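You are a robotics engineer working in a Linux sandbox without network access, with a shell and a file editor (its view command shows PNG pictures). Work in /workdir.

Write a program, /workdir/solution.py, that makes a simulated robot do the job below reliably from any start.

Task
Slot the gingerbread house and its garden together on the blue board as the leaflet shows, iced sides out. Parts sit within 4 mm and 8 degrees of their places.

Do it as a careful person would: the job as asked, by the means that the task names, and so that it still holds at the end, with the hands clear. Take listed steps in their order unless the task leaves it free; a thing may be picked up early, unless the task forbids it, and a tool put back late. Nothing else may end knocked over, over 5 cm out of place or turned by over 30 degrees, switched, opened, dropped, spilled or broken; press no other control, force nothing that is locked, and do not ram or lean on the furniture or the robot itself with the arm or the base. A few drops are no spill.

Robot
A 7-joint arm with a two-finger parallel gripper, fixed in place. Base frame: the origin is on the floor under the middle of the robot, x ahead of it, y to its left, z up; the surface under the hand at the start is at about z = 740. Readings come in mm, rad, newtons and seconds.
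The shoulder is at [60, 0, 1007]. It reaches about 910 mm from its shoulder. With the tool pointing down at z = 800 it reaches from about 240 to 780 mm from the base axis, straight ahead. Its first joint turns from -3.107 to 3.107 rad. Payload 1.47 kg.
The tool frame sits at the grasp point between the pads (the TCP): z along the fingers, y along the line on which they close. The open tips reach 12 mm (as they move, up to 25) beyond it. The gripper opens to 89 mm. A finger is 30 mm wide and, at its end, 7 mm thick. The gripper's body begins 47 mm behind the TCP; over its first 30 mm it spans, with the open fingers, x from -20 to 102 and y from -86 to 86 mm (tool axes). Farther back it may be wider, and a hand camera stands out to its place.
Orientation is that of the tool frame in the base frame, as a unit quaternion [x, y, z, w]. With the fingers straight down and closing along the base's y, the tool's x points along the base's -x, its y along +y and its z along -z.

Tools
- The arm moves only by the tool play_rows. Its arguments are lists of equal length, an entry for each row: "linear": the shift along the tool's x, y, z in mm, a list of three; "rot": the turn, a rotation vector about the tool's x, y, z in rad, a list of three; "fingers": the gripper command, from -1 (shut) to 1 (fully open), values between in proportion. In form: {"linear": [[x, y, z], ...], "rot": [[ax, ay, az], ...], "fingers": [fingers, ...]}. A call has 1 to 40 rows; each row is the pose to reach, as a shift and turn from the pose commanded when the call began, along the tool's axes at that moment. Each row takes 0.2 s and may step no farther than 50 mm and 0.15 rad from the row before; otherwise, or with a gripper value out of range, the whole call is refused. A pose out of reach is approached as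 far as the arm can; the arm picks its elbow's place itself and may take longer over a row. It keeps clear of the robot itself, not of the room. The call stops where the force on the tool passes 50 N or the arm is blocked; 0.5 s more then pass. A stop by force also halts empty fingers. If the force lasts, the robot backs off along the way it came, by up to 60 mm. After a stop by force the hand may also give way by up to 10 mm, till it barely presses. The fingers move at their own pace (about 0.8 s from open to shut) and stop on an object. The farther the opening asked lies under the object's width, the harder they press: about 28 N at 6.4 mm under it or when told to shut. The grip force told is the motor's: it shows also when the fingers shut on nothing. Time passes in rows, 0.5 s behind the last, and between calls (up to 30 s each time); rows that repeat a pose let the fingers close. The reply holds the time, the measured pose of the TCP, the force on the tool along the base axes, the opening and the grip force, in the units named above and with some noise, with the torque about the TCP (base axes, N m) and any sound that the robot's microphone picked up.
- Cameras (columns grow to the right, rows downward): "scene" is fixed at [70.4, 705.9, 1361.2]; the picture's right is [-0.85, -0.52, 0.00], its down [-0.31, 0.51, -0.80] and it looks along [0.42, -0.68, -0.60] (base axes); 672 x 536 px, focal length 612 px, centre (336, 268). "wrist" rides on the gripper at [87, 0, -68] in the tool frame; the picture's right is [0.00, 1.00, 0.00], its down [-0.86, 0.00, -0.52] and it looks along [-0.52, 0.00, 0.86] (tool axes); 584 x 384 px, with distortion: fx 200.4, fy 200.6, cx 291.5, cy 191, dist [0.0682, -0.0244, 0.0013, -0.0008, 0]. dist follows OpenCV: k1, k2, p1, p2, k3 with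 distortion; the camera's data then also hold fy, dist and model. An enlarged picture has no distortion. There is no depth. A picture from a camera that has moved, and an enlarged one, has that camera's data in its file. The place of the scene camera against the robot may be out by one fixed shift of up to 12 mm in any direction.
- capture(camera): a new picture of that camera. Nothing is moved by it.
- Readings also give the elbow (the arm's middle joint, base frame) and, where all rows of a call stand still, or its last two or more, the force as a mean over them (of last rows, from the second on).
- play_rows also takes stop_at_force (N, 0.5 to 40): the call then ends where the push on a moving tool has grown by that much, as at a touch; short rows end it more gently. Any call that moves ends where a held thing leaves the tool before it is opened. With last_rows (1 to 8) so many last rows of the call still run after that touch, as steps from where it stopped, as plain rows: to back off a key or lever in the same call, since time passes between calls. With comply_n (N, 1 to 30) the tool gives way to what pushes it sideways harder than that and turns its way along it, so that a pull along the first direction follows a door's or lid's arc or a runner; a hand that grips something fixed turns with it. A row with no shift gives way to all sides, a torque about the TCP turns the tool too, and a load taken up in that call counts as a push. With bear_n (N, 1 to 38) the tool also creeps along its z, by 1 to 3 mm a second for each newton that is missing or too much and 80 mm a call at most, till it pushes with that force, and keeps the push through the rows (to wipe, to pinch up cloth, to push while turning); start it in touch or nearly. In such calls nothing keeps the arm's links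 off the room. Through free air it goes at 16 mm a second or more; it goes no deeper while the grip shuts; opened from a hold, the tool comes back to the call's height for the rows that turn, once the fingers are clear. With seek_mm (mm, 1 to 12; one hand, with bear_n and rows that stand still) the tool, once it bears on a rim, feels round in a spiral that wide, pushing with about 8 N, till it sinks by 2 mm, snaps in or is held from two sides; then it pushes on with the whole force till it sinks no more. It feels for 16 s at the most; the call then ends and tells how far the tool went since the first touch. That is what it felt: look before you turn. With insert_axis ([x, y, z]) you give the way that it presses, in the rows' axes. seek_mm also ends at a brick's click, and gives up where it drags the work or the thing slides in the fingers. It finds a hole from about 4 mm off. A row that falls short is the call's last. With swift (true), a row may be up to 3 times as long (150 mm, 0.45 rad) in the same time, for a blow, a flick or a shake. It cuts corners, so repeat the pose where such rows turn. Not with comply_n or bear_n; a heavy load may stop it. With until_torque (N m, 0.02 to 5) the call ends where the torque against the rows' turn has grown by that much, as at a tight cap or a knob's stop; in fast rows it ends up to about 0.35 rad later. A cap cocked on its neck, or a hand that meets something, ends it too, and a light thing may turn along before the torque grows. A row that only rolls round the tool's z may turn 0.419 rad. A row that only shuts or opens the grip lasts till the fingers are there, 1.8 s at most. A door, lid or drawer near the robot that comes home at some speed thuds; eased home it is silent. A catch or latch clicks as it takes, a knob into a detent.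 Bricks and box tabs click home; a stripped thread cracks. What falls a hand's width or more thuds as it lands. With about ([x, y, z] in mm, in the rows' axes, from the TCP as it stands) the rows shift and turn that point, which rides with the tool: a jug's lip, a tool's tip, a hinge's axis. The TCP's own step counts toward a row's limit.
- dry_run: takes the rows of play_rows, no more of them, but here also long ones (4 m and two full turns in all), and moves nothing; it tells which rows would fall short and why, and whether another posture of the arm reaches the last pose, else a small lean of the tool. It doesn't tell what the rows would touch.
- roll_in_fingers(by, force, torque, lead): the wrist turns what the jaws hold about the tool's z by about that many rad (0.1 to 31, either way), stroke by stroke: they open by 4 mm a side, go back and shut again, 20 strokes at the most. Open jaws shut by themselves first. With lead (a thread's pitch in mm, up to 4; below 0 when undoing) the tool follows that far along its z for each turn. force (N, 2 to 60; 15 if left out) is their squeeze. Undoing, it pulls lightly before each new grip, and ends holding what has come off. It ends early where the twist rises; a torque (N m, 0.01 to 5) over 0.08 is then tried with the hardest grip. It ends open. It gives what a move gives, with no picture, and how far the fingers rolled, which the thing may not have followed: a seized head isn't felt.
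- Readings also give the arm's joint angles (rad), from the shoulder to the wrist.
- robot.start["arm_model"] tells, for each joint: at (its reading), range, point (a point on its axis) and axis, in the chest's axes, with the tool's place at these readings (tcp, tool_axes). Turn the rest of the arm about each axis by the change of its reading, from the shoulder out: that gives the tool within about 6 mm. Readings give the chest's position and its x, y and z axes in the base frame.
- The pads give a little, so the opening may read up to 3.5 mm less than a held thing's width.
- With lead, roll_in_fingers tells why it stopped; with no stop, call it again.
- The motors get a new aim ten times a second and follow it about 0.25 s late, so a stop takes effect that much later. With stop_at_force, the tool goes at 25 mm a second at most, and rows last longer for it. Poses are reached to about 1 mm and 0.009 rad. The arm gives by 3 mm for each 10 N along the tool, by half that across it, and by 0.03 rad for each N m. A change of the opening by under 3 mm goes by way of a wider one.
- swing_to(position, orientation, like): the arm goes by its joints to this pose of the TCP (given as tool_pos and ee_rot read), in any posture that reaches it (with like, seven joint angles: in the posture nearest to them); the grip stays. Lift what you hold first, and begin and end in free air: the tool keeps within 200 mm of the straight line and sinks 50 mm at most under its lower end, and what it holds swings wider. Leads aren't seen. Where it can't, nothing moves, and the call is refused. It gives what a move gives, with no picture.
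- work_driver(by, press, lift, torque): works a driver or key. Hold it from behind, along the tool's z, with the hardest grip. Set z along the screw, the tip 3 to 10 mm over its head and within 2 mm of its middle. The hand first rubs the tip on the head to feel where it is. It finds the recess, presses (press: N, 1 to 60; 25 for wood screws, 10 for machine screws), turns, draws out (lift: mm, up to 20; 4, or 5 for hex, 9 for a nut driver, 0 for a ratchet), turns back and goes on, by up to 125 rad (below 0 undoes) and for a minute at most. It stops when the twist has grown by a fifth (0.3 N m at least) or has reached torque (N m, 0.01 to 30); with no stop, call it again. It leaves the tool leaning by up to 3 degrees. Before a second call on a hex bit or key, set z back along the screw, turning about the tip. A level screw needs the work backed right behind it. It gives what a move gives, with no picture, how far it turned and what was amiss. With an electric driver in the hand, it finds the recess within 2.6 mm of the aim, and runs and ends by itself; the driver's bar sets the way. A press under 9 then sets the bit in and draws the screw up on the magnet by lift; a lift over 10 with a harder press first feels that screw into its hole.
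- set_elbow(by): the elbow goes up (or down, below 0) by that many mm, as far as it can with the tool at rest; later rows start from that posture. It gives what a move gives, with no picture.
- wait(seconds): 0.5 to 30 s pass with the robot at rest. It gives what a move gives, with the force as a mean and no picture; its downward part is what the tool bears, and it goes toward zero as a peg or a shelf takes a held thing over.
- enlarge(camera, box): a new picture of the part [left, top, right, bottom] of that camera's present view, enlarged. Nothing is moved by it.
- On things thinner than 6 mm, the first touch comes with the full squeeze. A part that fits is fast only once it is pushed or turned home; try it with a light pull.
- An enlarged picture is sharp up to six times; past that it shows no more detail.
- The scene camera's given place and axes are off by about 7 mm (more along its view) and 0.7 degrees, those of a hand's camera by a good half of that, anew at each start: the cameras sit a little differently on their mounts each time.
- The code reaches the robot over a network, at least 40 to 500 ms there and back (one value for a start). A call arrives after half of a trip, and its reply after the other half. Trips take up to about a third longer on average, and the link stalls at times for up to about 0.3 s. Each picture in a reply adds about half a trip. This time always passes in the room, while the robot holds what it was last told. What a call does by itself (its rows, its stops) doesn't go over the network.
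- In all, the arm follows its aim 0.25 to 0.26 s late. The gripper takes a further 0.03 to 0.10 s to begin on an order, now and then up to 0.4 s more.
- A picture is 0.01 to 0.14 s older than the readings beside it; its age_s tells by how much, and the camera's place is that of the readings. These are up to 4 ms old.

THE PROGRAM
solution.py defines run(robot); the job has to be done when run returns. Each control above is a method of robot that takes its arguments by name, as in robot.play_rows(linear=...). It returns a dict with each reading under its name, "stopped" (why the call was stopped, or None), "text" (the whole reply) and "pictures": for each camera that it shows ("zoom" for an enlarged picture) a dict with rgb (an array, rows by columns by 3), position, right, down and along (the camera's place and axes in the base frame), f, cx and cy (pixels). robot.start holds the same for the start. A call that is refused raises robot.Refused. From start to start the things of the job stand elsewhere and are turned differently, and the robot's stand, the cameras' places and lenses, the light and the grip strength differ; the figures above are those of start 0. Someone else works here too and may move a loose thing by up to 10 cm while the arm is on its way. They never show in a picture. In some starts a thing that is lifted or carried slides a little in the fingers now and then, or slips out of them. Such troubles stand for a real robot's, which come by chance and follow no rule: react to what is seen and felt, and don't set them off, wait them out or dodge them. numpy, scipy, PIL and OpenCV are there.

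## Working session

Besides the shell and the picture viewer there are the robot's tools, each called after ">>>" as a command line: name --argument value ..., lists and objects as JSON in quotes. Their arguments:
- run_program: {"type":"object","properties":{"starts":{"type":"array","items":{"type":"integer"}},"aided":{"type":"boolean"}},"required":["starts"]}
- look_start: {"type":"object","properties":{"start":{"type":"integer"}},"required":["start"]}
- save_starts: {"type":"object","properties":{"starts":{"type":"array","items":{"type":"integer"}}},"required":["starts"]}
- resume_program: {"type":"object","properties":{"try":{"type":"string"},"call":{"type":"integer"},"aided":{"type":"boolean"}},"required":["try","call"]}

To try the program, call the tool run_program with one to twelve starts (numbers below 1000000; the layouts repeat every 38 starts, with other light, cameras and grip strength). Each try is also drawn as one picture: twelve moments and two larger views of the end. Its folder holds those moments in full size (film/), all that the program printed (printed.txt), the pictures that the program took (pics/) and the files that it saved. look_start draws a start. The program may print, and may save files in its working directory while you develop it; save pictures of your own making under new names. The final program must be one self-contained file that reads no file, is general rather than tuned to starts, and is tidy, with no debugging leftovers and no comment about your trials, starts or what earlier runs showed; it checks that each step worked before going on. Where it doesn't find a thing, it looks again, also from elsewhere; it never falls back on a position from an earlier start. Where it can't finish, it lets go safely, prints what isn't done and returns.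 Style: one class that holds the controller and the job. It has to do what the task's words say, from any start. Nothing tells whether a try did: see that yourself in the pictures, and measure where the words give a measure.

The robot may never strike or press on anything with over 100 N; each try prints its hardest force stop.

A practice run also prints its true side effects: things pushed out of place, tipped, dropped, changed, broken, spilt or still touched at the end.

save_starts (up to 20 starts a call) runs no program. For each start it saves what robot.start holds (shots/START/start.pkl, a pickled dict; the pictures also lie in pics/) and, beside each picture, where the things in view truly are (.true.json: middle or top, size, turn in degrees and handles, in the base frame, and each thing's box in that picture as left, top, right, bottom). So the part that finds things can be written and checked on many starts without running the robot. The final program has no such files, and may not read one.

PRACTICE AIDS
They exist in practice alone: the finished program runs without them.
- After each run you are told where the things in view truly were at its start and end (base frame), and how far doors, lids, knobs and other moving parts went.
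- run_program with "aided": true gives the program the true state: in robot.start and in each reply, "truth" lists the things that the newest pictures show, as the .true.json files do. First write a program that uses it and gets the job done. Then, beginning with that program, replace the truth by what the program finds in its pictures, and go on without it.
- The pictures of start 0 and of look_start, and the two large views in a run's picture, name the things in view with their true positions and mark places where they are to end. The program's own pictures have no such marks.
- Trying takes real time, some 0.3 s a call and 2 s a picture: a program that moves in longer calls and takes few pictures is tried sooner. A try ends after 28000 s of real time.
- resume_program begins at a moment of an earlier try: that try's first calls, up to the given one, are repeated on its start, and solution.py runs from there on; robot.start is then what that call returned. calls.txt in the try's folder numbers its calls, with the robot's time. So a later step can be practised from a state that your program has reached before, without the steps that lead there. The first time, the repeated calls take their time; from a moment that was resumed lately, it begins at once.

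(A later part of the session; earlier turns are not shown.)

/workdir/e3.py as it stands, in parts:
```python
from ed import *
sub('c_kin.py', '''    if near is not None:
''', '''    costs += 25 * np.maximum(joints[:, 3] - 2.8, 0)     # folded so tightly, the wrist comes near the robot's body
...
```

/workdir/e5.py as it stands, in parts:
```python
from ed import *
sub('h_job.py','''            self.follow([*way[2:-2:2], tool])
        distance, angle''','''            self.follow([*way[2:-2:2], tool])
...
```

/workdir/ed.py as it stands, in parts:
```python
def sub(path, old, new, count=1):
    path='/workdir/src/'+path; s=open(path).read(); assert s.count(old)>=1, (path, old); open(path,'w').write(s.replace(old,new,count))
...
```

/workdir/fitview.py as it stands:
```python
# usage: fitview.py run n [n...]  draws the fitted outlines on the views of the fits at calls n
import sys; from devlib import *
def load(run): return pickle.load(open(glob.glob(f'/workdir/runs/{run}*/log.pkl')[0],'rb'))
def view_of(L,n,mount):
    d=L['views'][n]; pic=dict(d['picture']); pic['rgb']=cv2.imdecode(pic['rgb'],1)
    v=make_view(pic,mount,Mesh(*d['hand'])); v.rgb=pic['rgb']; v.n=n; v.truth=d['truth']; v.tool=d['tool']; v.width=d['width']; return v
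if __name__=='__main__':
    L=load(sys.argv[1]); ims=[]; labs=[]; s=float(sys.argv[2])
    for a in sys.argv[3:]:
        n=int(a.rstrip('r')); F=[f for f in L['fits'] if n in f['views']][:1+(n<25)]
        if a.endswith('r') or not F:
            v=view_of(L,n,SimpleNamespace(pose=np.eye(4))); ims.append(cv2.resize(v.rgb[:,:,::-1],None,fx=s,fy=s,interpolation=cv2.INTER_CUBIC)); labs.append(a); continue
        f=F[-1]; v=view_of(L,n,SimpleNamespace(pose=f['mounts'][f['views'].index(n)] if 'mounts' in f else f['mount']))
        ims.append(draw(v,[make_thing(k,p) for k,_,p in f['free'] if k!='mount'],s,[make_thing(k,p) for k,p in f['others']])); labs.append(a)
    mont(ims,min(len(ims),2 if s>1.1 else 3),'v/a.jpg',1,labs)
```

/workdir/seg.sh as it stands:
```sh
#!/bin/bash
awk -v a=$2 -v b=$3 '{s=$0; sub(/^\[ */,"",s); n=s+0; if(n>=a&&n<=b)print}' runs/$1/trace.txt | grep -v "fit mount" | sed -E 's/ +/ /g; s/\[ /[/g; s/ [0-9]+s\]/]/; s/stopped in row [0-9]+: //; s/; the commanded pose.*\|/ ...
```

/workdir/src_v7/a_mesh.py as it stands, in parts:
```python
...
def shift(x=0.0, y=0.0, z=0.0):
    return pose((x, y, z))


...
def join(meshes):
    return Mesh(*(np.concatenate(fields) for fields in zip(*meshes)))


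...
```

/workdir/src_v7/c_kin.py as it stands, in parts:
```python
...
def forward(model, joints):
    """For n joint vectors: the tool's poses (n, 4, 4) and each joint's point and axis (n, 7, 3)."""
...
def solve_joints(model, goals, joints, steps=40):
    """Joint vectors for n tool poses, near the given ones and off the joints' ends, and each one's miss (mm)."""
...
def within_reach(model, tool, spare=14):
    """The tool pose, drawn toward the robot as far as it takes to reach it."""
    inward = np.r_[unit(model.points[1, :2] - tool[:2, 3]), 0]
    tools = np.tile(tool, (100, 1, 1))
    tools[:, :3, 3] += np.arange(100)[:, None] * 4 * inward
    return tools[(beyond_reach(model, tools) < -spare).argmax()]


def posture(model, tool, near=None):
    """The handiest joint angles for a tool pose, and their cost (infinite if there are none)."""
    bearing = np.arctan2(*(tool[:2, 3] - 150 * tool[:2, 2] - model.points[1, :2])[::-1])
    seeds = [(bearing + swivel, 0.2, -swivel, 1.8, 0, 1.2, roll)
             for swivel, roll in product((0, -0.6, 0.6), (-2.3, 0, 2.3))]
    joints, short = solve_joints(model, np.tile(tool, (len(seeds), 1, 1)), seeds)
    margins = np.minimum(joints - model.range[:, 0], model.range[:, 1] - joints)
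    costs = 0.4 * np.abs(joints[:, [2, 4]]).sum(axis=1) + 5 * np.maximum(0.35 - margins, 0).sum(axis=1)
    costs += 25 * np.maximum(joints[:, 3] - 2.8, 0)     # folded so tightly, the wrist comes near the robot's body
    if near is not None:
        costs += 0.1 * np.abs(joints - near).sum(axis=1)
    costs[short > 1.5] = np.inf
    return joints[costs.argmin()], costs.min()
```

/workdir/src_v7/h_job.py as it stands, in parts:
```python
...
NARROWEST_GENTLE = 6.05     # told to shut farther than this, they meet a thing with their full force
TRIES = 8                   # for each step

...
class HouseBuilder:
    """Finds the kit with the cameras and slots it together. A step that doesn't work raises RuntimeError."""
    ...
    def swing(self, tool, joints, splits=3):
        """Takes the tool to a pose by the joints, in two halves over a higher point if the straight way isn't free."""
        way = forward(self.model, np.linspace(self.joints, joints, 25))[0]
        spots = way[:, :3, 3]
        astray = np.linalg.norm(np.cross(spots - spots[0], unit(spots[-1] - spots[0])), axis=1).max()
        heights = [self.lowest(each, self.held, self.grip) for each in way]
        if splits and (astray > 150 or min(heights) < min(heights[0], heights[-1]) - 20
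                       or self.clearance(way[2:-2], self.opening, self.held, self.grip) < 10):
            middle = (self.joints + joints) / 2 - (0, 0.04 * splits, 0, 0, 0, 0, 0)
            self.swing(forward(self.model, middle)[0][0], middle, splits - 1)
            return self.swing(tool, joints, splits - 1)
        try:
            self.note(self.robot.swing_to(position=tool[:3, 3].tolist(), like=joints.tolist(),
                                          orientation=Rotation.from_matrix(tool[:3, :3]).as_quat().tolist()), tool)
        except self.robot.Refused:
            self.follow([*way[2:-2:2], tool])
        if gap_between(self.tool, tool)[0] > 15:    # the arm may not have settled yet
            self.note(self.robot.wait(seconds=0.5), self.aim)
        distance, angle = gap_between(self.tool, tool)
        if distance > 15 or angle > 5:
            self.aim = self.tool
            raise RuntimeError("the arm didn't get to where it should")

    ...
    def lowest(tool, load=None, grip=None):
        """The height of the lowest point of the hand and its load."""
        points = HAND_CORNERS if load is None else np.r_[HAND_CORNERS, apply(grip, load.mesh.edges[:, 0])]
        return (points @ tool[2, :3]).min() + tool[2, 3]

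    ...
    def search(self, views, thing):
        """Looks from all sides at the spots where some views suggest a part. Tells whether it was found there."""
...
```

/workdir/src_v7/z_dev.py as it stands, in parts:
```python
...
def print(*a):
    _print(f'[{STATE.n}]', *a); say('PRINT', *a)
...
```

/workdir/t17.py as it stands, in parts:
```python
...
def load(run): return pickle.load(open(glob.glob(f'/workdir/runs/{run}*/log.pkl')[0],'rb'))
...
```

```bash
cd /workdir; python - <<'E'
import pickle,numpy as np
np.set_printoptions(precision=2,suppress=True,linewidth=200)
L=pickle.load(open('runs/043_start24/log.pkl','rb'))
for c in L['calls'][302:333]:
    r=c['reply']
    if c['name'] in('swing_to','play_rows'):
        print(c['n'],c['name'],np.round(c['kw'].get('position',[0])),np.array(c['kw'].get('like',[0])))
        print('    ->',r['tool_pos'],np.array(r['joint angles']), r['elbow'],r['stopped'])
    if c['n'] in(310,): print(r['text'])
E
grep REFUSED runs/043_start24/trace.txt | cut -c1-500; grep -c "was blocked" runs/0[34]*/trace.txt | grep -v ":0"; python -c "
import pickle;print(pickle.load(open('shots/24/start.pkl','rb'))['arm_model'])"
```

```text
303 swing_to [398. -68. 949.] [-0.16 -0.35  0.04  2.43 -0.12  1.13  1.65]
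    -> [398.2, -68.4, 948.9] [-0.17 -0.35  0.04  2.43 -0.12  1.13  1.65] [10.5, 10.8, 1297.3] None
306 swing_to [385.  21. 949.] [ 0.04 -0.56 -0.04  2.63  0.11  0.98 -1.46]
    -> [385.1, 21.9, 949.1] [ 0.06 -0.56 -0.06  2.63  0.1   0.98 -1.45] [-47.6, -7.7, 1283.2] None
309 play_rows [0] [0]
    -> [480.2, -68.5, 1233.6] [-0.81 -0.94  0.37  2.61 -1.15 -0.14 -1.17] [-70.8, 165.9, 1218.8] None
310 swing_to [377. -22. 951.] [-1.69 -1.12  0.87  2.7  -1.84 -1.28 -1.36]
    -> [450.8, -0.9, 1129.9] [-1.19 -0.8   0.45  2.49 -1.76 -0.98 -1.4 ] [15.3, 176.5, 1243.1] the arm was blocked; the commanded pose is now the measured one
time: 560.2
tool_pos: [450.8, -0.9, 1129.9]
ee_rot: [-0.021, 0.863, 0.02, 0.505]
ft_force: [-0.8, 0.6, -0.2]
torque: [-0.02, -0.03, 0.03]
grip_width: 88.7
gripper_force: 0.2
joint angles: [-1.187, -0.803, 0.45, 2.494, -1.756, -0.979, -1.401]
elbow: [15.3, 176.5, 1243.1]
the forearm leant on something, up to 35 N
chest position: [-0.2, -0.1, 1007.0]
chest axes: [[1.0, 0.0, 0.0001], [0.0, 1.0, 0.0], [-0.0001, 0.0, 1.0]]
hardest press of base, trunk or arm so far: 33 N
stops so far: 1
stopped: the arm was blocked; the commanded pose is now the measured one
312 swing_to [ 505. -142. 1241.] [-0.67 -0.7   0.24  2.47 -0.94  0.07  0.13]
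    -> [451.0, -0.8, 1130.5] [-1.18 -0.8   0.45  2.49 -1.76 -0.98 -1.4 ] [15.3, 172.2, 1244.7] the arm was blocked (forearm on the robot's body); the commanded pose is now the measured one
314 swing_to [ 505. -141. 1241.] [-0.67 -0.7   0.24  2.47 -0.94  0.08  0.13]
    -> [505.2, -141.1, 1240.4] [-0.68 -0.7   0.25  2.47 -0.94  0.07  0.13] [-47.5, 103.2, 1264.6] None
315 swing_to [396. -68. 949.] [-0.16 -0.36  0.04  2.44 -0.12  1.13  1.66]
    -> [396.0, -67.7, 949.0] [-0.18 -0.36  0.05  2.44 -0.12  1.13  1.65] [8.7, 11.8, 1299.1] None
318 swing_to [398.  21. 949.] [ 0.03 -0.36 -0.03  2.44  0.11  1.15 -1.78]
    -> [397.9, 21.4, 949.2] [ 0.04 -0.36 -0.05  2.44  0.1   1.15 -1.77] [7.9, -3.8, 1300.1] None
321 swing_to [ 497.  -90. 1244.] [-0.82 -0.86  0.41  2.57 -0.87 -0.07 -1.57]
    -> [497.7, -89.2, 1244.3] [-0.83 -0.87  0.42  2.57 -0.83 -0.07 -1.6 ] [-53.8, 156.6, 1230.6] None
322 swing_to [377. -22. 951.] [-1.69 -1.13  0.87  2.69 -1.84 -1.29 -1.36]
    -> [521.3, -25.6, 1126.8] [-0.97 -0.84  0.63  2.62 -1.22 -0.29 -1.36] [-23.5, 173.7, 1233.9] the arm was blocked; the commanded pose is now the measured one
324 swing_to [394. -68. 949.] [-0.17 -0.37  0.04  2.46 -0.12  1.12  1.66]
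    -> [394.4, -67.2, 948.4] [-0.18 -0.37  0.05  2.46 -0.12  1.12  1.66] [3.5, 12.1, 1299.7] None
327 swing_to [387.  22. 949.] [ 0.04 -0.54 -0.04  2.62  0.11  0.99 -1.46]
    -> [386.8, 21.3, 949.2] [ 0.06 -0.54 -0.06  2.61  0.1   0.99 -1.45] [-48.4, -8.3, 1287.2] None
330 play_rows [0] [0]
    -> [481.5, -70.2, 1235.1] [-0.81 -0.94  0.37  2.6  -1.17 -0.13 -1.14] [-66.8, 164.6, 1219.7] None
331 swing_to [377. -22. 951.] [-1.69 -1.13  0.87  2.7  -1.84 -1.29 -1.36]
    -> [377.7, -21.9, 950.4] [-1.61 -1.04  0.84  2.69 -1.89 -1.19 -1.33] [109.3, 232.4, 1187.3] None
332 play_rows [0] [0]
    -> [377.6, -22.0, 950.4] [-1.61 -1.04  0.84  2.69 -1.89 -1.19 -1.33] [107.5, 231.9, 1182.7] None
333 play_rows [0] [0]
    -> [377.3, -21.2, 852.6] [-1.62 -0.9   1.12  2.92 -1.52 -0.95 -1.63] [119.4, 213.8, 1206.8] None
[134   214s]        REFUSED swing_to it found no way there; nothing moved {'position': [311.79847023251517, -163.09283752676058, 950.7417445328836], 'like': [-0.9796021602238186, -0.8268447591667534, 0.30486622964878385, 2.790313873239457, 0.44012966314977214, 0.9793773062142797, 2.7068601786088387], 'orientation': [0.2585527692016959, 0.95765596846448, 0.012812636728698092, 0.12602122020736045]} [-0.25 -0.1  -0.1   2.15  0.12  1.17  1.35]
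[308   522s]       REFUSED swing_to it found no way there; nothing moved {'position': [479.76589439583904, -69.6606220551127, 1233.0357781254656], 'like': [-0.8138282583165349, -0.9613860972618163, 0.40730028023498355, 2.663045717442035, -0.8733496122814141, -0.15191347047423692, -1.4067761823308271], 'orientation': [0.3665102220142028, 0.6472135983480904, 0.02003132003210031, 0.6681194215783492]} [ 0.06 -0.56 -0.06  2.63  0.1   0.98 -1.45]
[329   621s]       REFUSED swing_to it found no way there; nothing moved {'position': [480.96259021701826, -70.31378090929084, 1235.5683307270983], 'like': [-0.8148047367692941, -0.9554773827183382, 0.4072202140395422, 2.6542083799795906, -0.8737321993880076, -0.14798049790906825, -1.4059150945121033], 'orientation': [0.3672864595262704, 0.6462962731986722, 0.019939540472008153, 0.6685837259640185]} [ 0.06 -0.54 -0.06  2.61  0.1   0.99 -1.45]
[338   673s]       REFUSED swing_to it found no way there; nothing moved {'position': [523.404378702947, 149.51620130908879, 1257.6519103909638], 'like': [-0.42117358146820494, -0.7108987672378122, 0.46864214734171716, 2.4068711723775946, -1.0365530541717152, -0.13444912204858506, -1.3021269781655607], 'orientation': [0.18550409076620958, 0.7318710959678009, 0.17584228243245298, 0.6316901320306002]} [-1.72 -1.11  0.9   2.65 -1.85 -1.29 -1.33]
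[339   677s]       REFUSED swing_to it found no way there; nothing moved {'position': [368.9406159640753, 333.20755432595894, 958.3393394781351], 'like': [0.8736528370635901, -0.06779753447562432, 0.03328429468343426, 2.1607423447551892, -0.22310610834343017, 1.02110175590283, -1.2692539563311214], 'orientation': [0.4109688405486728, 0.9063873812979857, -0.004039380003751524, 0.09772517859305699]} [-1.35 -1.18  0.69  2.2  -1.39 -0.93 -0.46]
[346   697s]         REFUSED swing_to it found no way there; nothing moved {'position': [339.6988064571882, 533.7089166849952, 1186.6453836733956], 'like': [-0.871113796497953, -0.9280555986627698, 1.124296506717876, 1.713935973306318, -1.6365338736875545, -0.8461515223782721, 0.9033892487624782], 'orientation': [0.31663508526488593, 0.7746764918476605, 0.5141064530501196, 0.1879178296227512]} [-1.14 -1.04  1.31  1.66 -1.91 -1.15  0.93]
[347   700s]         REFUSED swing_to it found no way there; nothing moved {'position': [316.8927993059379, 528.927506693647, 1353.3038801049975], 'like': [-0.5961137964979529, -0.7955555986627698, 0.949296506717876, 1.7654359733063179, -1.3875338736875547, -0.5231515223782721, 0.8793892487624781], 'orientation': [0.3569332440203929, 0.6017546475779749, 0.701478732195219, 0.13571142807138345]} [-0.85 -0.89  1.14  1.71 -1.68 -0.81  0.91]
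[523  1030s]        REFUSED swing_to it found no way there; nothing moved {'position': [268.4240228942695, -224.29486239199488, 952.0586149485872], 'like': [-0.9949763227758, -0.7725124447951544, 0.01788183644370527, 2.8009843051016543, 0.3410895510353807, 0.9116377149136871, 1.7313269770245399], 'orientation': [-0.12111011436970197, 0.9779617875635915, -0.04235254404116769, 0.1647098791087635]} [-0.67 -0.3   0.    2.4   0.1   1.05  2.13]
[550  1088s]       REFUSED swing_to it found no way there; nothing moved {'position': [267.5230305997511, -224.5404112126647, 952.0971113030213], 'like': [-1.056411945475303, -0.7762216241182744, 0.07050406380345986, 2.799688644355412, 0.3921808707651203, 0.9264138825518685, 1.687161155371241], 'orientation': [-0.1209547629661325, 0.977764538635489, -0.0428611176828081, 0.1658595095064394]} [-0.7  -0.15 -0.04  2.4   0.68  0.59 -1.26]
runs/043_start24/trace.txt:3
{'at': [-1.56626, -0.90321, 0.79657, 2.1197, 0.60353, 1.71653, 2.23978], 'range': [[-3.05433, 3.05433], [-2.02458, 2.05949], [-3.05433, 3.05433], [-0.05236, 3.15905], [-3.05433, 3.05433], [-1.65806, 3.10669], [-3.05433, 3.05433]], 'point': [[60.0, 0.0, 0.0], [60.0, 0.0, 0.0], [59.0, 230.1, 181.4], [96.6, 207.5, 210.2], [335.5, -23.8, 323.2], [335.5, -23.8, 323.2], [382.6, -83.4, 226.2]], 'axis': [[0.0, 0.0, 1.0], [1.0, 0.0045, 0.0], [-0.0036, 0.7853, 0.6191], [0.6972, 0.4458, -0.5614], [0.6135, -0.7762, 0.1455], [0.7846, 0.6201, 0.0001], [0.0002, -0.0002, -1.0]], 'slides': [False, False, False, False, False, False, False], 'tcp': [382.6, -83.4, 76.4], 'tool_axes': [[-1.0, 0.0001, -0.0002], [0.0001, 1.0, -0.0002], [0.0002, -0.0002, -1.0]]}
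```

```bash
cd /workdir; cat > t46.py <<'E'
import pickle,glob,numpy as np,re
np.set_printoptions(precision=2,suppress=True,linewidth=200)
A=[];M=[];hard=[]
for f in sorted(glob.glob('runs/0[34]*/log.pkl')):
    if int(f[5:8])<33: continue
    L=pickle.load(open(f,'rb')); low=[]
    for c in L['calls']:
        r=c['reply']
        if c['name']=='swing_to':
            q=c['kw']['like']; A.append(q)
            if q[5]<0.3: low.append((c['n'],np.round(q,1).tolist()))
        if 'joint angles' in r: M.append(r['joint angles'])
        if 'leant' in r['text']: hard.append((f,c['n'],re.search('.*leant.*',r['text']).group(0)))
    if low: print(f[5:-8],len(low),low[:3])
A=np.array(A);M=np.array(M)
print(len(A),np.percentile(A,[0,0.1,1,50,99,99.9,100],axis=0)); print(np.percentile(M,[0,0.1,1,50,99,99.9,100],axis=0)); print(hard)
E
python t46.py
```

```text
033_start39 1 [(374, [-0.6, -0.4, -0.2, 2.8, -0.0, 0.0, -0.1])]
033_start43 1 [(345, [0.5, -0.2, 0.4, 2.6, -0.1, 0.0, 0.2])]
033_start46 1 [(438, [0.6, -0.4, 0.3, 2.8, 0.0, 0.0, 0.1])]
033_start50 3 [(363, [1.0, 0.1, -0.3, 2.3, -0.3, 0.0, 0.3]), (438, [0.9, 0.1, -0.1, 2.2, -0.2, 0.3, 0.3]), (446, [-0.3, -0.7, 0.4, 2.9, -0.5, 0.1, -2.3])]
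033_start54 1 [(238, [0.8, 0.1, 0.0, 2.2, 0.7, 0.2, -2.1])]
033_start67 2 [(399, [0.1, -0.4, -0.0, 2.8, -0.0, 0.0, -0.0]), (407, [0.5, -0.2, -0.5, 2.4, -0.3, 0.2, -1.0])]
033_start68 1 [(390, [0.5, -0.2, 0.4, 2.6, -0.1, 0.0, 0.2])]
033_start70 1 [(344, [0.7, -0.3, 0.3, 2.7, -0.0, 0.0, 0.2])]
033_start75 1 [(352, [0.9, 0.1, -0.2, 2.3, -0.2, 0.0, 0.3])]
034_start76 1 [(316, [1.1, -0.5, -0.9, 2.6, -0.7, 0.2, -2.8])]
034_start80 1 [(317, [0.3, -0.7, -0.4, 2.9, 0.7, 0.3, 1.9])]
034_start87 10 [(106, [-0.7, -0.7, 1.0, 2.9, -0.5, -0.4, 1.0]), (195, [1.6, 0.2, -1.1, 2.3, 0.0, 0.2, -2.3]), (196, [2.0, 0.4, -1.6, 2.5, 0.0, -0.0, -2.6])]
034_start89 1 [(365, [0.6, -0.3, 0.2, 2.7, -0.0, 0.0, 0.1])]
035_start77 7 [(52, [0.0, -0.2, 0.0, 2.5, -0.0, 0.3, 0.1]), (64, [0.0, -0.4, 0.0, 2.7, -0.0, 0.3, 0.0]), (214, [0.0, -0.4, 0.0, 2.7, -0.0, 0.3, 0.0])]
035_start81 3 [(202, [-0.0, -0.3, -0.0, 2.7, 0.0, 0.3, -0.1]), (695, [0.8, -0.5, 0.3, 2.9, 0.1, 0.1, 0.1]), (766, [0.8, -0.4, 0.2, 2.7, 0.0, 0.3, 0.1])]
035_start84 1 [(532, [0.6, -0.4, 0.2, 2.8, 0.0, 0.0, 0.1])]
038_start34 2 [(238, [0.6, -0.6, -0.6, 2.1, 0.8, -0.2, -1.2]), (371, [0.6, -0.4, 0.2, 2.8, 0.0, 0.0, 0.1])]
038_start81 1 [(904, [0.6, -0.2, 0.3, 2.6, -0.1, 0.0, 0.2])]
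038_start88 3 [(438, [1.1, 0.1, -0.3, 2.3, -0.2, 0.1, 0.3]), (446, [0.3, -0.6, -0.2, 2.8, 0.4, 0.3, 2.4]), (507, [1.2, 0.1, -0.5, 2.3, -0.3, 0.1, 0.4])]
038_start90 1 [(202, [0.1, -0.3, 0.1, 2.6, -0.2, 0.2, -0.2])]
038_start91 2 [(156, [-1.9, -0.2, 2.0, 2.7, 1.0, 0.0, 2.5]), (157, [-1.7, -0.3, 1.8, 2.7, 0.9, 0.2, 2.5])]
039_start81 1 [(362, [0.5, -0.2, 0.4, 2.6, -0.1, 0.0, 0.2])]
039_start93 1 [(448, [-0.5, 0.1, 0.3, 2.3, 0.2, 0.1, -0.3])]
039_start94 2 [(346, [0.5, -0.2, 0.3, 2.6, -0.1, 0.0, 0.2]), (378, [-0.5, 0.3, 0.0, 2.0, 0.0, 0.1, -0.0])]
039_start95 9 [(200, [0.2, -0.2, 0.6, 2.7, 0.0, -0.1, 0.1]), (208, [1.1, -0.0, -0.5, 2.6, 0.2, -0.1, -1.4]), (210, [0.2, -0.2, 0.6, 2.7, 0.0, -0.1, 0.1])]
039_start96 1 [(343, [-0.3, 0.5, -0.1, 1.8, -0.1, 0.2, 0.2])]
039_start97 1 [(237, [0.3, -0.5, -0.2, 2.7, 0.1, 0.3, -0.9])]
039_start98 2 [(216, [1.1, -0.0, -0.3, 1.7, 1.1, 0.2, 1.6]), (381, [-0.6, -0.4, -0.2, 2.8, -0.0, 0.0, -0.1])]
041_start100 1 [(415, [0.5, -0.3, 0.3, 2.7, 0.0, 0.0, 0.1])]
041_start105 2 [(409, [-1.7, 0.4, 1.5, 2.5, -0.3, -0.1, -0.3]), (467, [0.1, -0.4, -0.1, 2.8, -0.0, 0.0, -0.0])]
041_start99 1 [(451, [-1.1, 0.0, 0.3, 2.4, 0.5, 0.1, -0.5])]
042_start24 6 [(333, [0.6, -0.3, 0.3, 2.8, 0.1, -0.1, 0.1]), (341, [0.5, -0.4, 0.3, 2.7, -0.6, 0.2, -0.6]), (561, [0.6, -0.3, 0.3, 2.7, -0.0, 0.0, 0.1])]
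042_start81 13 [(375, [-2.3, 0.6, 1.5, 2.4, -0.1, 0.1, -0.7]), (383, [-1.7, 0.1, 1.0, 2.5, 0.1, 0.2, -0.1]), (384, [-1.3, -0.1, 0.6, 2.6, 0.4, 0.2, 0.5])]
042_start92 1 [(447, [0.5, -0.5, -0.4, 2.7, 0.9, 0.2, 1.8])]
042_start99 2 [(466, [-0.6, -0.4, -0.2, 2.5, -0.9, 0.2, -0.0]), (577, [-1.0, 0.0, 0.2, 2.4, 0.3, 0.0, -0.3])]
043_start19 2 [(349, [0.4, -0.3, 0.4, 2.8, 0.1, -0.1, 0.1]), (405, [0.4, -0.3, 0.5, 2.7, 0.1, -0.1, 0.1])]
043_start24 13 [(310, [-1.7, -1.1, 0.9, 2.7, -1.8, -1.3, -1.4]), (312, [-0.7, -0.7, 0.2, 2.5, -0.9, 0.1, 0.1]), (314, [-0.7, -0.7, 0.2, 2.5, -0.9, 0.1, 0.1])]
043_start81 2 [(398, [-0.8, -0.2, -0.3, 2.5, -0.5, 0.0, 0.9]), (564, [0.5, -0.2, 0.4, 2.6, -0.1, 0.0, 0.2])]
5293 [[-2.74 -1.16 -1.76  0.8  -1.91 -1.29 -3.02]
 [-2.64 -1.08 -1.19  0.82 -1.12 -0.68 -2.99]
 [-1.34 -0.81 -0.64  0.84 -0.61  0.03 -2.82]
 [ 0.    0.07  0.    1.98  0.    1.08 -0.  ]
 [ 1.    0.86  0.91  2.81  0.68  1.78  2.78]
 [ 1.62  0.92  1.99  2.92  1.02  2.07  2.96]
 [ 2.22  1.01  2.27  2.97  1.17  2.29  3.  ]]
[[-2.81 -1.25 -3.08  0.53 -2.43 -1.48 -3.08]
 [-2.65 -1.15 -2.32  0.7  -2.06 -1.24 -3.01]
 [-1.43 -0.86 -0.78  0.83 -1.2  -0.54 -2.85]
 [-0.05  0.16  0.    2.03  0.    1.02 -0.01]
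 [ 1.02  1.05  1.16  2.96  1.23  1.79  2.85]
 [ 2.06  1.23  2.39  3.06  2.03  2.09  3.04]
 [ 3.06  1.4   2.77  3.16  2.68  2.29  3.08]]
[('runs/043_start24/log.pkl', 310, 'the forearm leant on something, up to 35 N'), ('runs/043_start24/log.pkl', 311, 'the forearm leant on something, up to 11 N'), ('runs/043_start24/log.pkl', 314, 'the forearm leant on something, up to 14 N'), ('runs/043_start24/log.pkl', 322, 'the forearm leant on something, up to 54 N'), ('runs/043_start24/log.pkl', 324, 'the forearm leant on something, up to 19 N')]
```

```bash
cd /workdir; ./seg.sh 043_start19 299 316; echo ...; ./seg.sh 043_start19 596 622 | grep -v "fit board"; echo ...; ./seg.sh 043_start19 775 803 | grep -v "fit board"|grep -E "roof|misfit|sits|review"; python fitview.py 043_start19 1 299 305 610 613 2>&1 | tail -3
```

```text
[299] fit short tree moved [-0.03 -0.71 0.18] [-0.37 0.05 -0.08] sup 0.97/0.96 truth-fit [0.5 0.3 -0.6]
[299] plan_move short tree
[299] plan 20.8 to [414. 359.] w 60.0 open 71 back -14.0 at [0. 22. -3.] lean 61 24 out [0. 40. 60.]
[299] pick short tree
[305] fit short tree moved [0.09 0.4 0.14] [0.45 -0.04 0.52] sup 0.87/0.74 truth-fit [0.4 0.4 -0.7]
[306] follow {'stop_at_force': 5} True err [-0.25 0.02 0.09] F [-0.2, 0.7, 0.1] w 70.9 0.0
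[307] follow {} True err [-0.45 -0.08 -0.01] F [0.4, -0.4, -0.9] w 59.9 28.0
[308] lay_down 
[312] follow {'stop_at_force': 3} True err [1.32 0.33 -0.21] F [-0.3, 1.8, 0.2] w 59.9 27.6
[312] let_go 
[314] inspect short tree
[314] track_down short tree
[314] examine short tree
...
[599] fit lollipop moved [-0.1 0.04 0.04] [-0.1 -0.1 -1.78] sup 0.84/0.92 truth-fit [0.5 0.1 -0.7]
[600] follow {'stop_at_force': 5} True err [-0.7 -0.84 0.68] F [-0.5, 0.2, -0.7] w 32.8 0.2
[601] follow {} True err [-0.8 -0.64 0.48] F [-0.1, 0.1, -0.6] w 22.9 27.4
[602] slot_in 
[606] line_up board
[609] slide 0.5 truth-fit [-1.7 -12.7 4.6]
[609] fit lollipop moved [0.16 -0.05 0.13] [0.13 0.78 -0.11] sup 0.40/0.37 truth-fit [-1.8 -12.8 4.4]
[610] line_up board
[613] slide -1.4 truth-fit [-4.5 -19.1 15.2]
[613] fit lollipop moved [0.05 -0.12 -0.15] [-0.87 0.4 -0.02] sup 0.27/0.29 truth-fit [-4.1 -19.3 15.3]
[613] !! line_up RuntimeError("the lollipop doesn't show in the fingers as it should")
[613] !! slot_in RuntimeError("the lollipop doesn't show in the fingers as it should")
[613] !! do_step RuntimeError("the lollipop doesn't show in the fingers as it should")
[613] PRINT Part 12: the lollipop doesn't show in the fingers as it should
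[613] put_back 
[614] lay_down 
[620] play_rows STOPPED: touch | [396.6, -381.4, 814.5] [0.6, 0.0, 0.7] 22.9
[620] follow {'stop_at_force': 3} False err [0.07 0.07 41.44] F [0.6, 0.0, 0.7] w 22.9 27.9
[620] let_go 
[622] track_down lollipop
[622] examine lollipop
...
[776] fit roof moved [1.19 0.56 4.08] [-4.2 -0.43 -1.01] sup 0.31/0.29 truth-fit [-9.8 -1.1 -6.5]
[785] search roof
[797] inspect roof
[797] examine roof
[803] fit roof moved [0.02 0.06 -0.24] [0.1 0.15 -0.09] sup 0.97/0.95 truth-fit [0.6 0. -0.5]
[803] plan_move roof
[803] pick roof
    d=L['views'][n]; pic=dict(d['picture']); pic['rgb']=cv2.imdecode(pic['rgb'],1)
      ~~~~~~~~~~^^^
KeyError: 610
```

View /workdir/v/a.jpg

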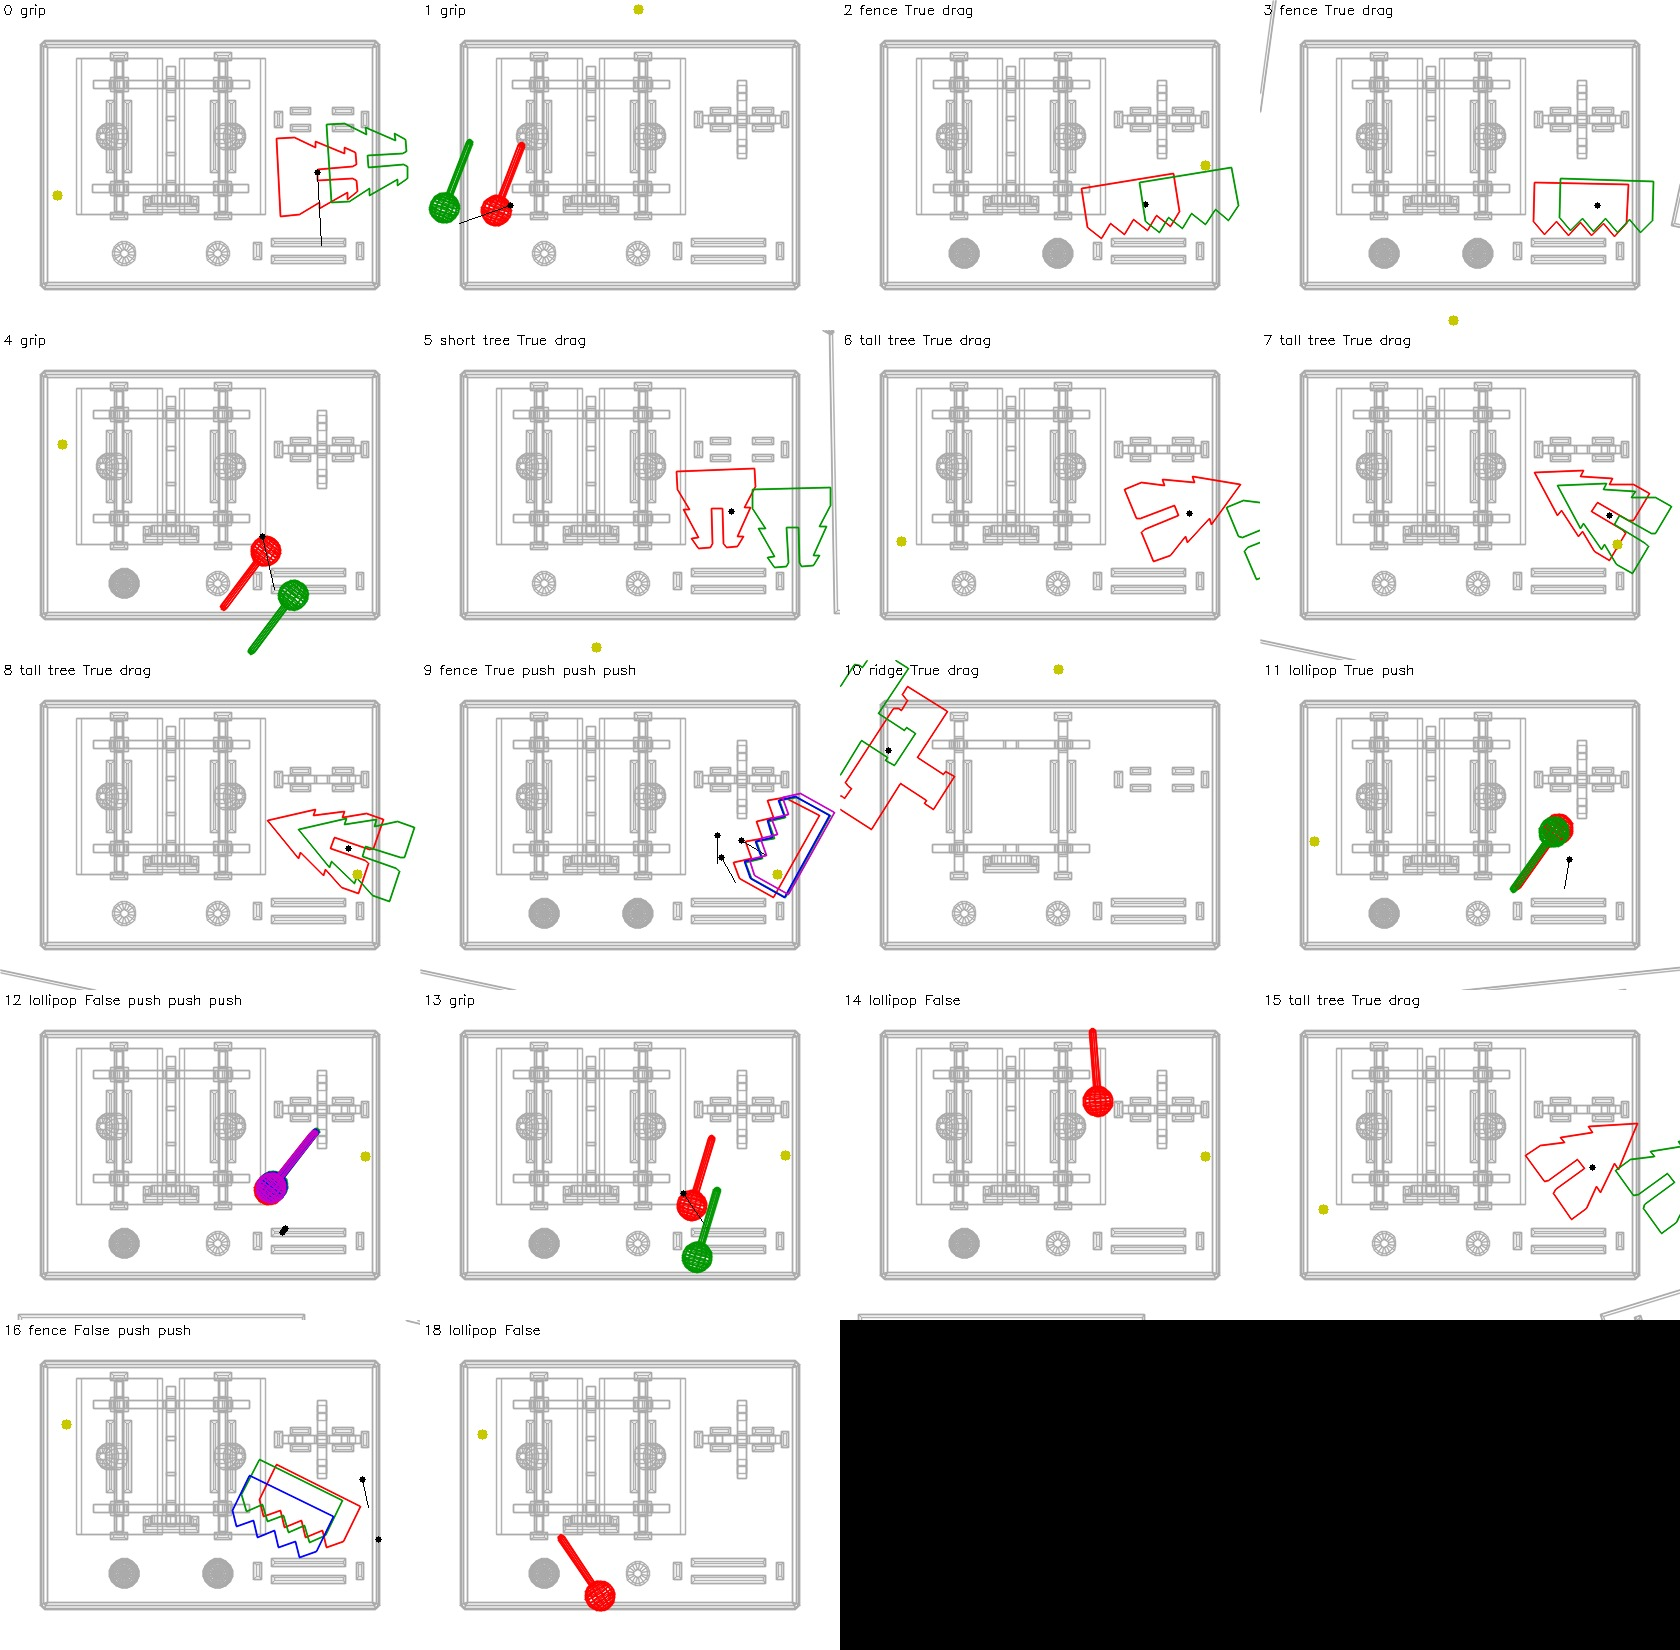

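```bash
cd /workdir; cat > t47.py <<'E'
# when did placed parts move? t47.py RUN...
import pickle,sys,numpy as np
for run in sys.argv[1:]:
    L=pickle.load(open(f'runs/{run}/log.pkl','rb')); seen=[]
    for c in L['calls']:
        for x in c['reply'].get('truth') or []:
            if x['name'] in('gingerbread roof panel','chimney ridge') and x['centre'][2]>800 or x['name']=='house board':
                p=np.array(x['centre']); old=[s for s in seen if s[0]==x['name'] and np.linalg.norm(s[1]-p)<40]
                if old:
                    s=old[0]
                    if np.linalg.norm(s[1]-p)>2 and s[3]>6: print(run,x['name'],'moved',(p-s[1]).round(1),'between',s[2],c['n'])
                    s[3]=s[3]+1 if np.linalg.norm(s[1]-p)<1 else 0; s[1]=p; s[2]=c['n']
                else: seen.append([x['name'],p,c['n'],0])
E
python t47.py 042_start81 042_start92 042_start99 042_start24 043_start81 043_start19 043_start24
```

```text
043_start19 chimney ridge moved [-2. -1.  0.] between 210 211
043_start19 chimney ridge moved [2. 1. 0.] between 241 242
043_start19 gingerbread roof panel moved [ 1. -2.  0.] between 305 306
043_start19 gingerbread roof panel moved [-4.  5.  4.] between 603 604
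043_start19 gingerbread roof panel moved [-1.  2.  0.] between 603 604
043_start19 chimney ridge moved [0. 3. 0.] between 603 604
043_start19 gingerbread roof panel moved [-3. -4. 24.] between 811 817
```

```bash
cd /workdir; python - <<'E'
import pickle,numpy as np
np.set_printoptions(precision=2,suppress=True,linewidth=200)
L=pickle.load(open('runs/043_start19/log.pkl','rb'))
for c in L['calls'][599:611]:
    r=c['reply']
    print(c['n'],c['name'],np.round(c['kw'].get('position',[0])),np.array(c['kw'].get('like',[0])), len(c['kw'].get('linear',[])))
    if 'tool_pos' in r: print('    ->',r['tool_pos'],np.array(r['joint angles']), r['ee_rot'],r['stopped'], r['time'])
    for x in r.get('truth') or []:
        if 'lolli' in x['name']: print('         ',x['centre'],x['tilt'])
print(L['calls'][603]['reply']['text'][:900])
E
grep -E "^\[(59[0-9]|60[0-9])" runs/043_start19/trace.txt | grep -E "plan|REFUSED" | cut -c1-400
```

```text
600 play_rows [0] [0] 17
    -> [395.3, -381.6, 773.5] [-2.11  0.82  1.02  2.42 -0.26 -0.   -1.04] [0.939, -0.024, 0.343, 0.007] None 1134.6
          [552.0, 56.0, 786.0] 0
          [423.0, -382.0, 748.0] 81
601 play_rows [0] [0] 2
    -> [395.2, -381.4, 773.3] [-2.11  0.82  1.02  2.42 -0.26 -0.01 -1.04] [0.939, -0.024, 0.343, 0.007] None 1136.0
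          [552.0, 56.0, 786.0] 0
          [423.0, -383.0, 748.0] 80
602 play_rows [0] [0] 11
    -> [395.9, -381.1, 952.0] [-2.63  0.64  1.69  2.38 -0.14  0.42 -0.89] [0.939, -0.024, 0.342, 0.007] None 1138.9
          [552.0, 56.0, 786.0] 0
          [424.0, -382.0, 927.0] 80
603 swing_to [ 487. -149.  853.] [-1.08  0.29  0.82  2.11 -0.33  1.01 -0.84] 0
    -> [487.4, -148.9, 854.0] [-1.04  0.27  0.77  2.11 -0.31  1.01 -0.85] [0.924, 0.373, -0.081, -0.018] None 1141.5
          [552.0, 56.0, 786.0] 0
          [485.0, -147.0, 817.0] 33
604 swing_to [ 502. -106.  903.] [-0.66  0.17  0.57  2.04 -0.36  1.16 -0.83] 0
    -> [501.8, -107.0, 903.8] [-0.64  0.17  0.54  2.04 -0.36  1.16 -0.83] [0.886, 0.438, -0.138, 0.06] None 1142.8
          [552.0, 56.0, 786.0] 0
          [495.0, -116.0, 865.0] 9
605 swing_to [505. -52. 934.] [-0.29  0.14  0.36  1.97 -0.41  1.31 -0.81] 0
    -> [505.5, -52.5, 934.9] [-0.27  0.14  0.34  1.97 -0.41  1.31 -0.81] [0.845, 0.491, -0.182, 0.106] None 1144.1
          [552.0, 56.0, 786.0] 0
          [494.0, -76.0, 900.0] 25
606 swing_to [487.  55. 985.] [ 0.47  0.17 -0.05  1.84 -0.52  1.6  -0.78] 0
    -> [487.0, 55.4, 985.4] [ 0.44  0.17 -0.02  1.84 -0.52  1.6  -0.78] [0.745, 0.573, -0.27, 0.21] None 1145.8
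          [552.0, 56.0, 786.0] 0
          [479.0, 22.0, 959.0] 41
607 wait [0] [0] 0
    -> [487.2, 55.0, 985.3] [ 0.44  0.17 -0.02  1.84 -0.52  1.6  -0.78] [0.745, 0.573, -0.27, 0.209] None 1146.9
          [552.0, 56.0, 786.0] 0
          [479.0, 22.0, 959.0] 40
608 enlarge [0] [0] 0
          [552.0, 56.0, 786.0] 0
          [479.0, 22.0, 959.0] 40
609 enlarge [0] [0] 0
          [552.0, 56.0, 786.0] 0
          [479.0, 22.0, 959.0] 40
610 play_rows [0] [0] 7
    -> [488.9, 55.3, 845.2] [ 0.41  0.36 -0.02  2.   -0.55  1.3  -0.62] [0.746, 0.571, -0.271, 0.208] None 1151.0
          [552.0, 56.0, 786.0] 0
          [478.0, 16.0, 831.0] 76
611 wait [0] [0] 0
    -> [489.1, 55.4, 845.3] [ 0.41  0.36 -0.02  1.99 -0.55  1.3  -0.62] [0.746, 0.572, -0.271, 0.209] None 1152.1
          [552.0, 56.0, 786.0] 0
          [478.0, 16.0, 831.0] 76
time: 1142.8
tool_pos: [501.8, -107.0, 903.8]
ee_rot: [0.886, 0.438, -0.138, 0.06]
ft_force: [0.4, -1.3, 0.3]
torque: [-0.14, -0.04, 0.0]
grip_width: 22.9
gripper_force: 28.4
joint angles: [-0.639, 0.168, 0.543, 2.039, -0.365, 1.162, -0.831]
elbow: [152.7, -36.6, 1289.1]
chest position: [0.0, -0.0, 1007.0]
chest axes: [[1.0, 0.0001, 0.0], [-0.0001, 1.0, 0.0], [0.0, 0.0, 1.0]]
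[593  1120s]  plan_move lollipop
[593  1120s]    plan 3.6 to board w 22.8 open 33 back 0.0 at [-19.  -0.   8.] lean 40 40 out [ 0.  0. 60.]
```

```bash
cd /workdir; cat > t48.py <<'E'
# replays logged swings (merging splits) through swing(); reports the dips under the lower end. t48.py
import glob, pickle, sys
exec(''.join(open(f).read() for f in sorted(glob.glob('/workdir/src/[a-h]_*.py'))))
np.set_printoptions(precision=2, suppress=True, linewidth=200)
import os
if not os.path.exists('swings.pkl'):
    S=[]
    for f in sorted(glob.glob('runs/0[34]*/log.pkl')):
        if int(f[5:8])<33: continue
        L=pickle.load(open(f,'rb'))
        if not L.get('plans'): continue
        model=L['plans'][0]['model']; q=None; cur=None
        for c in L['calls']:
            if c['name']=='swing_to' and q is not None:
                if cur is None: cur=[f[5:-8],c['n'],model,q,None,0]; S.append(cur)
                cur[4]=np.array(c['kw']['like']); cur[5]+=1
            else: cur=None
            if 'joint angles' in c['reply']: q=np.array(c['reply']['joint angles'])
    pickle.dump(S,open('swings.pkl','wb'))
S=pickle.load(open('swings.pkl','rb'))
start=pickle.load(open('shots/0/start.pkl','rb'))
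class R:
    Refused=KeyError
    def __init__(s): s.start=start
    def swing_to(s,position,like,orientation):
        way=forward(B.model,np.linspace(B.joints,like,25))[0]; s.low=min(s.low,*[B.lowest(w) for w in way]); s.n+=1
        s.miss=max(s.miss,np.linalg.norm(way[-1][:3,3]-position)); s.high=max(s.high,way[:,2,3].max()); s.q6=min(s.q6,like[5]); s.q4=max(s.q4,like[3])
        return {'joint angles':like,'tool_pos':position,'ee_rot':orientation,'stopped':None,'text':''}
r=R(); B=HouseBuilder(r); out=[]
for name,n,model,a,b,k in S:
    B.model=SimpleNamespace(**model); B.joints=a; B.tool=B.aim=forward(B.model,a)[0][0]; T=forward(B.model,b)[0][0]
    end=min(B.lowest(B.tool),B.lowest(T)); r.low=1e9; r.n=r.miss=r.high=r.q4=0; r.q6=9
    B.swing(T,b); out.append((end-r.low,r.n,r.miss,r.high,r.q6,r.q4,name,n))
D=np.array([o[:6] for o in out]); print(len(D),np.percentile(D,[0,1,50,90,99,99.9,100],axis=0)); print(np.bincount(D[:,1].astype(int)))
for o in sorted(out,reverse=True)[:8]: print(np.round(o[:6],1),o[6:])
E
python t48.py; python - <<'E'
from ed import *
sub('h_job.py','''            middle = (self.joints + joints) / 2 - (0, 0.04 * splits, 0, 0, 0, 0, 0)
            self.swing(forward(self.model, middle)[0][0], middle, splits - 1)
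''','''            over = shift(z=max(0, min(heights[0], heights[-1]) + 15 * splits - heights[12])) @ way[12]
            middle = solve_joints(self.model, within_reach(self.model, over)[None], [(self.joints + joints) / 2], 6)[0]
            self.swing(forward(self.model, middle)[0][0], middle[0], splits - 1)
''')
sub('c_kin.py','''    if near is not None:
        costs += 0.1 * np.abs(joints - near).sum(axis=1)
    costs[short > 1.5] = np.inf
''','''    costs += 10 * np.maximum(-joints[:, 5], 0)          # and so does the forearm, with the wrist bent backward
    if near is not None:
        costs += 0.1 * np.abs(joints - near).sum(axis=1)
    costs[(short > 1.5) | (joints[:, 5] < -0.6)] = np.inf
''')
sub('h_job.py','TRIES = 8  ','TRIES = 12 ')
E
python t48.py
```

```text
4290 [[   0.      1.      0.    946.42   -1.38    0.8 ]
 [   0.      1.      0.    947.32    0.03    0.85]
 [   0.      1.      0.    975.84    1.07    2.06]
 [   3.77    4.      0.   1070.99    1.36    2.7 ]
 [  17.11    8.      0.   1082.94    1.7     2.82]
 [ 132.86    8.      0.   1248.71    2.      2.93]
 [ 160.7     8.      0.   1441.31    2.21    2.97]]
[   0 3687  100   22  140   80   10   59  192]
[160.7   2.    0.  956.3   0.5   2.6] ('035_start77', 250)
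[145.1   2.    0.  955.5   0.3   2.6] ('034_start87', 279)
[137.    2.    0.  957.3   0.5   2.6] ('033_start39', 136)
[134.    2.    0.  958.6   0.9   2.4] ('034_start85', 145)
[133.1   2.    0.  958.7   0.9   2.4] ('038_start85', 145)
[132.3   3.    0.  958.1   0.5   2.6] ('033_start39', 145)
[127.2   2.    0.  956.    0.4   2.5] ('038_start85', 136)
[126.8   2.    0.  955.9   0.4   2.5] ('034_start85', 136)
4290 [[   0.      1.      0.    946.42   -1.42    0.8 ]
 [   0.      1.      0.    947.32    0.03    0.85]
 [   0.      1.      0.    978.36    1.08    2.06]
 [   3.32    4.      0.   1070.52    1.37    2.7 ]
 [  14.94    8.      0.   1072.5     1.71    2.82]
 [  38.63    8.      0.   1234.11    2.      2.93]
 [  64.76    8.      0.   1403.51    2.21    2.97]]
[   0 3687   69    7  147  102    4   71  203]
[  64.8    4.     0.  1004.5    0.3    2.7] ('033_start50', 146)
[  64.     4.     0.  1004.4    0.3    2.7] ('038_start88', 145)
[ 49.2   4.    0.  995.8   0.3   2.6] ('034_start87', 279)
[ 45.5   4.    0.  992.5   0.7   2.7] ('042_start24', 767)
[  39.6    4.     0.  1010.8    0.6    2.6] ('033_start39', 145)
[ 36.2   4.    0.  995.6   0.5   2.5] ('035_start77', 250)
[ 36.1   4.    0.  995.6   0.4   2.5] ('034_start85', 136)
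[ 36.    4.    0.  995.7   0.4   2.5] ('038_start85', 136)
```

```bash
cd /workdir; cat >> t48.py <<'E'
if len(sys.argv)>1:
    name,n,model,a,b,k=[s for s in S if s[0]==sys.argv[1] and s[1]==int(sys.argv[2])][0]
    B.model=SimpleNamespace(**model); B.joints=a; B.tool=B.aim=forward(B.model,a)[0][0]; T=forward(B.model,b)[0][0]
    print(a,B.tool[:3,3],B.lowest(B.tool)); f=r.swing_to
    def g(position,like,orientation):
        r.low=1e9; o=f(position,like,orientation); print(np.array(like),np.array(position),B.lowest(forward(B.model,like)[0][0]),r.low); return o
    r.swing_to=g; B.swing(T,b)
E
python t48.py 033_start50 146 | tail -5
```

```text
[-2.51  0.4   1.98  2.46 -0.19  0.38  2.71] [ 500.83 -220.87  955.41] 925.6978542103348
[-1.8  -0.32  1.16  2.17  0.44  1.05  1.54] [ 456.81 -219.88  968.55] 940.6978544998353 860.939787253335
[-1.61 -0.4   1.08  2.19  0.42  1.08  0.83] [ 464.75 -178.09  983.24] 955.6978541888604 940.6978544998353
[-1.06 -0.46  0.76  2.33  0.27  0.93 -0.46] [ 474.4  -109.08 1001.38] 970.6978538694966 955.6978541888604
[ 0.19 -0.42 -0.15  2.69 -0.37  0.35 -2.7 ] [489.33  20.6  956.07] 926.352646492843 926.352646492843
```

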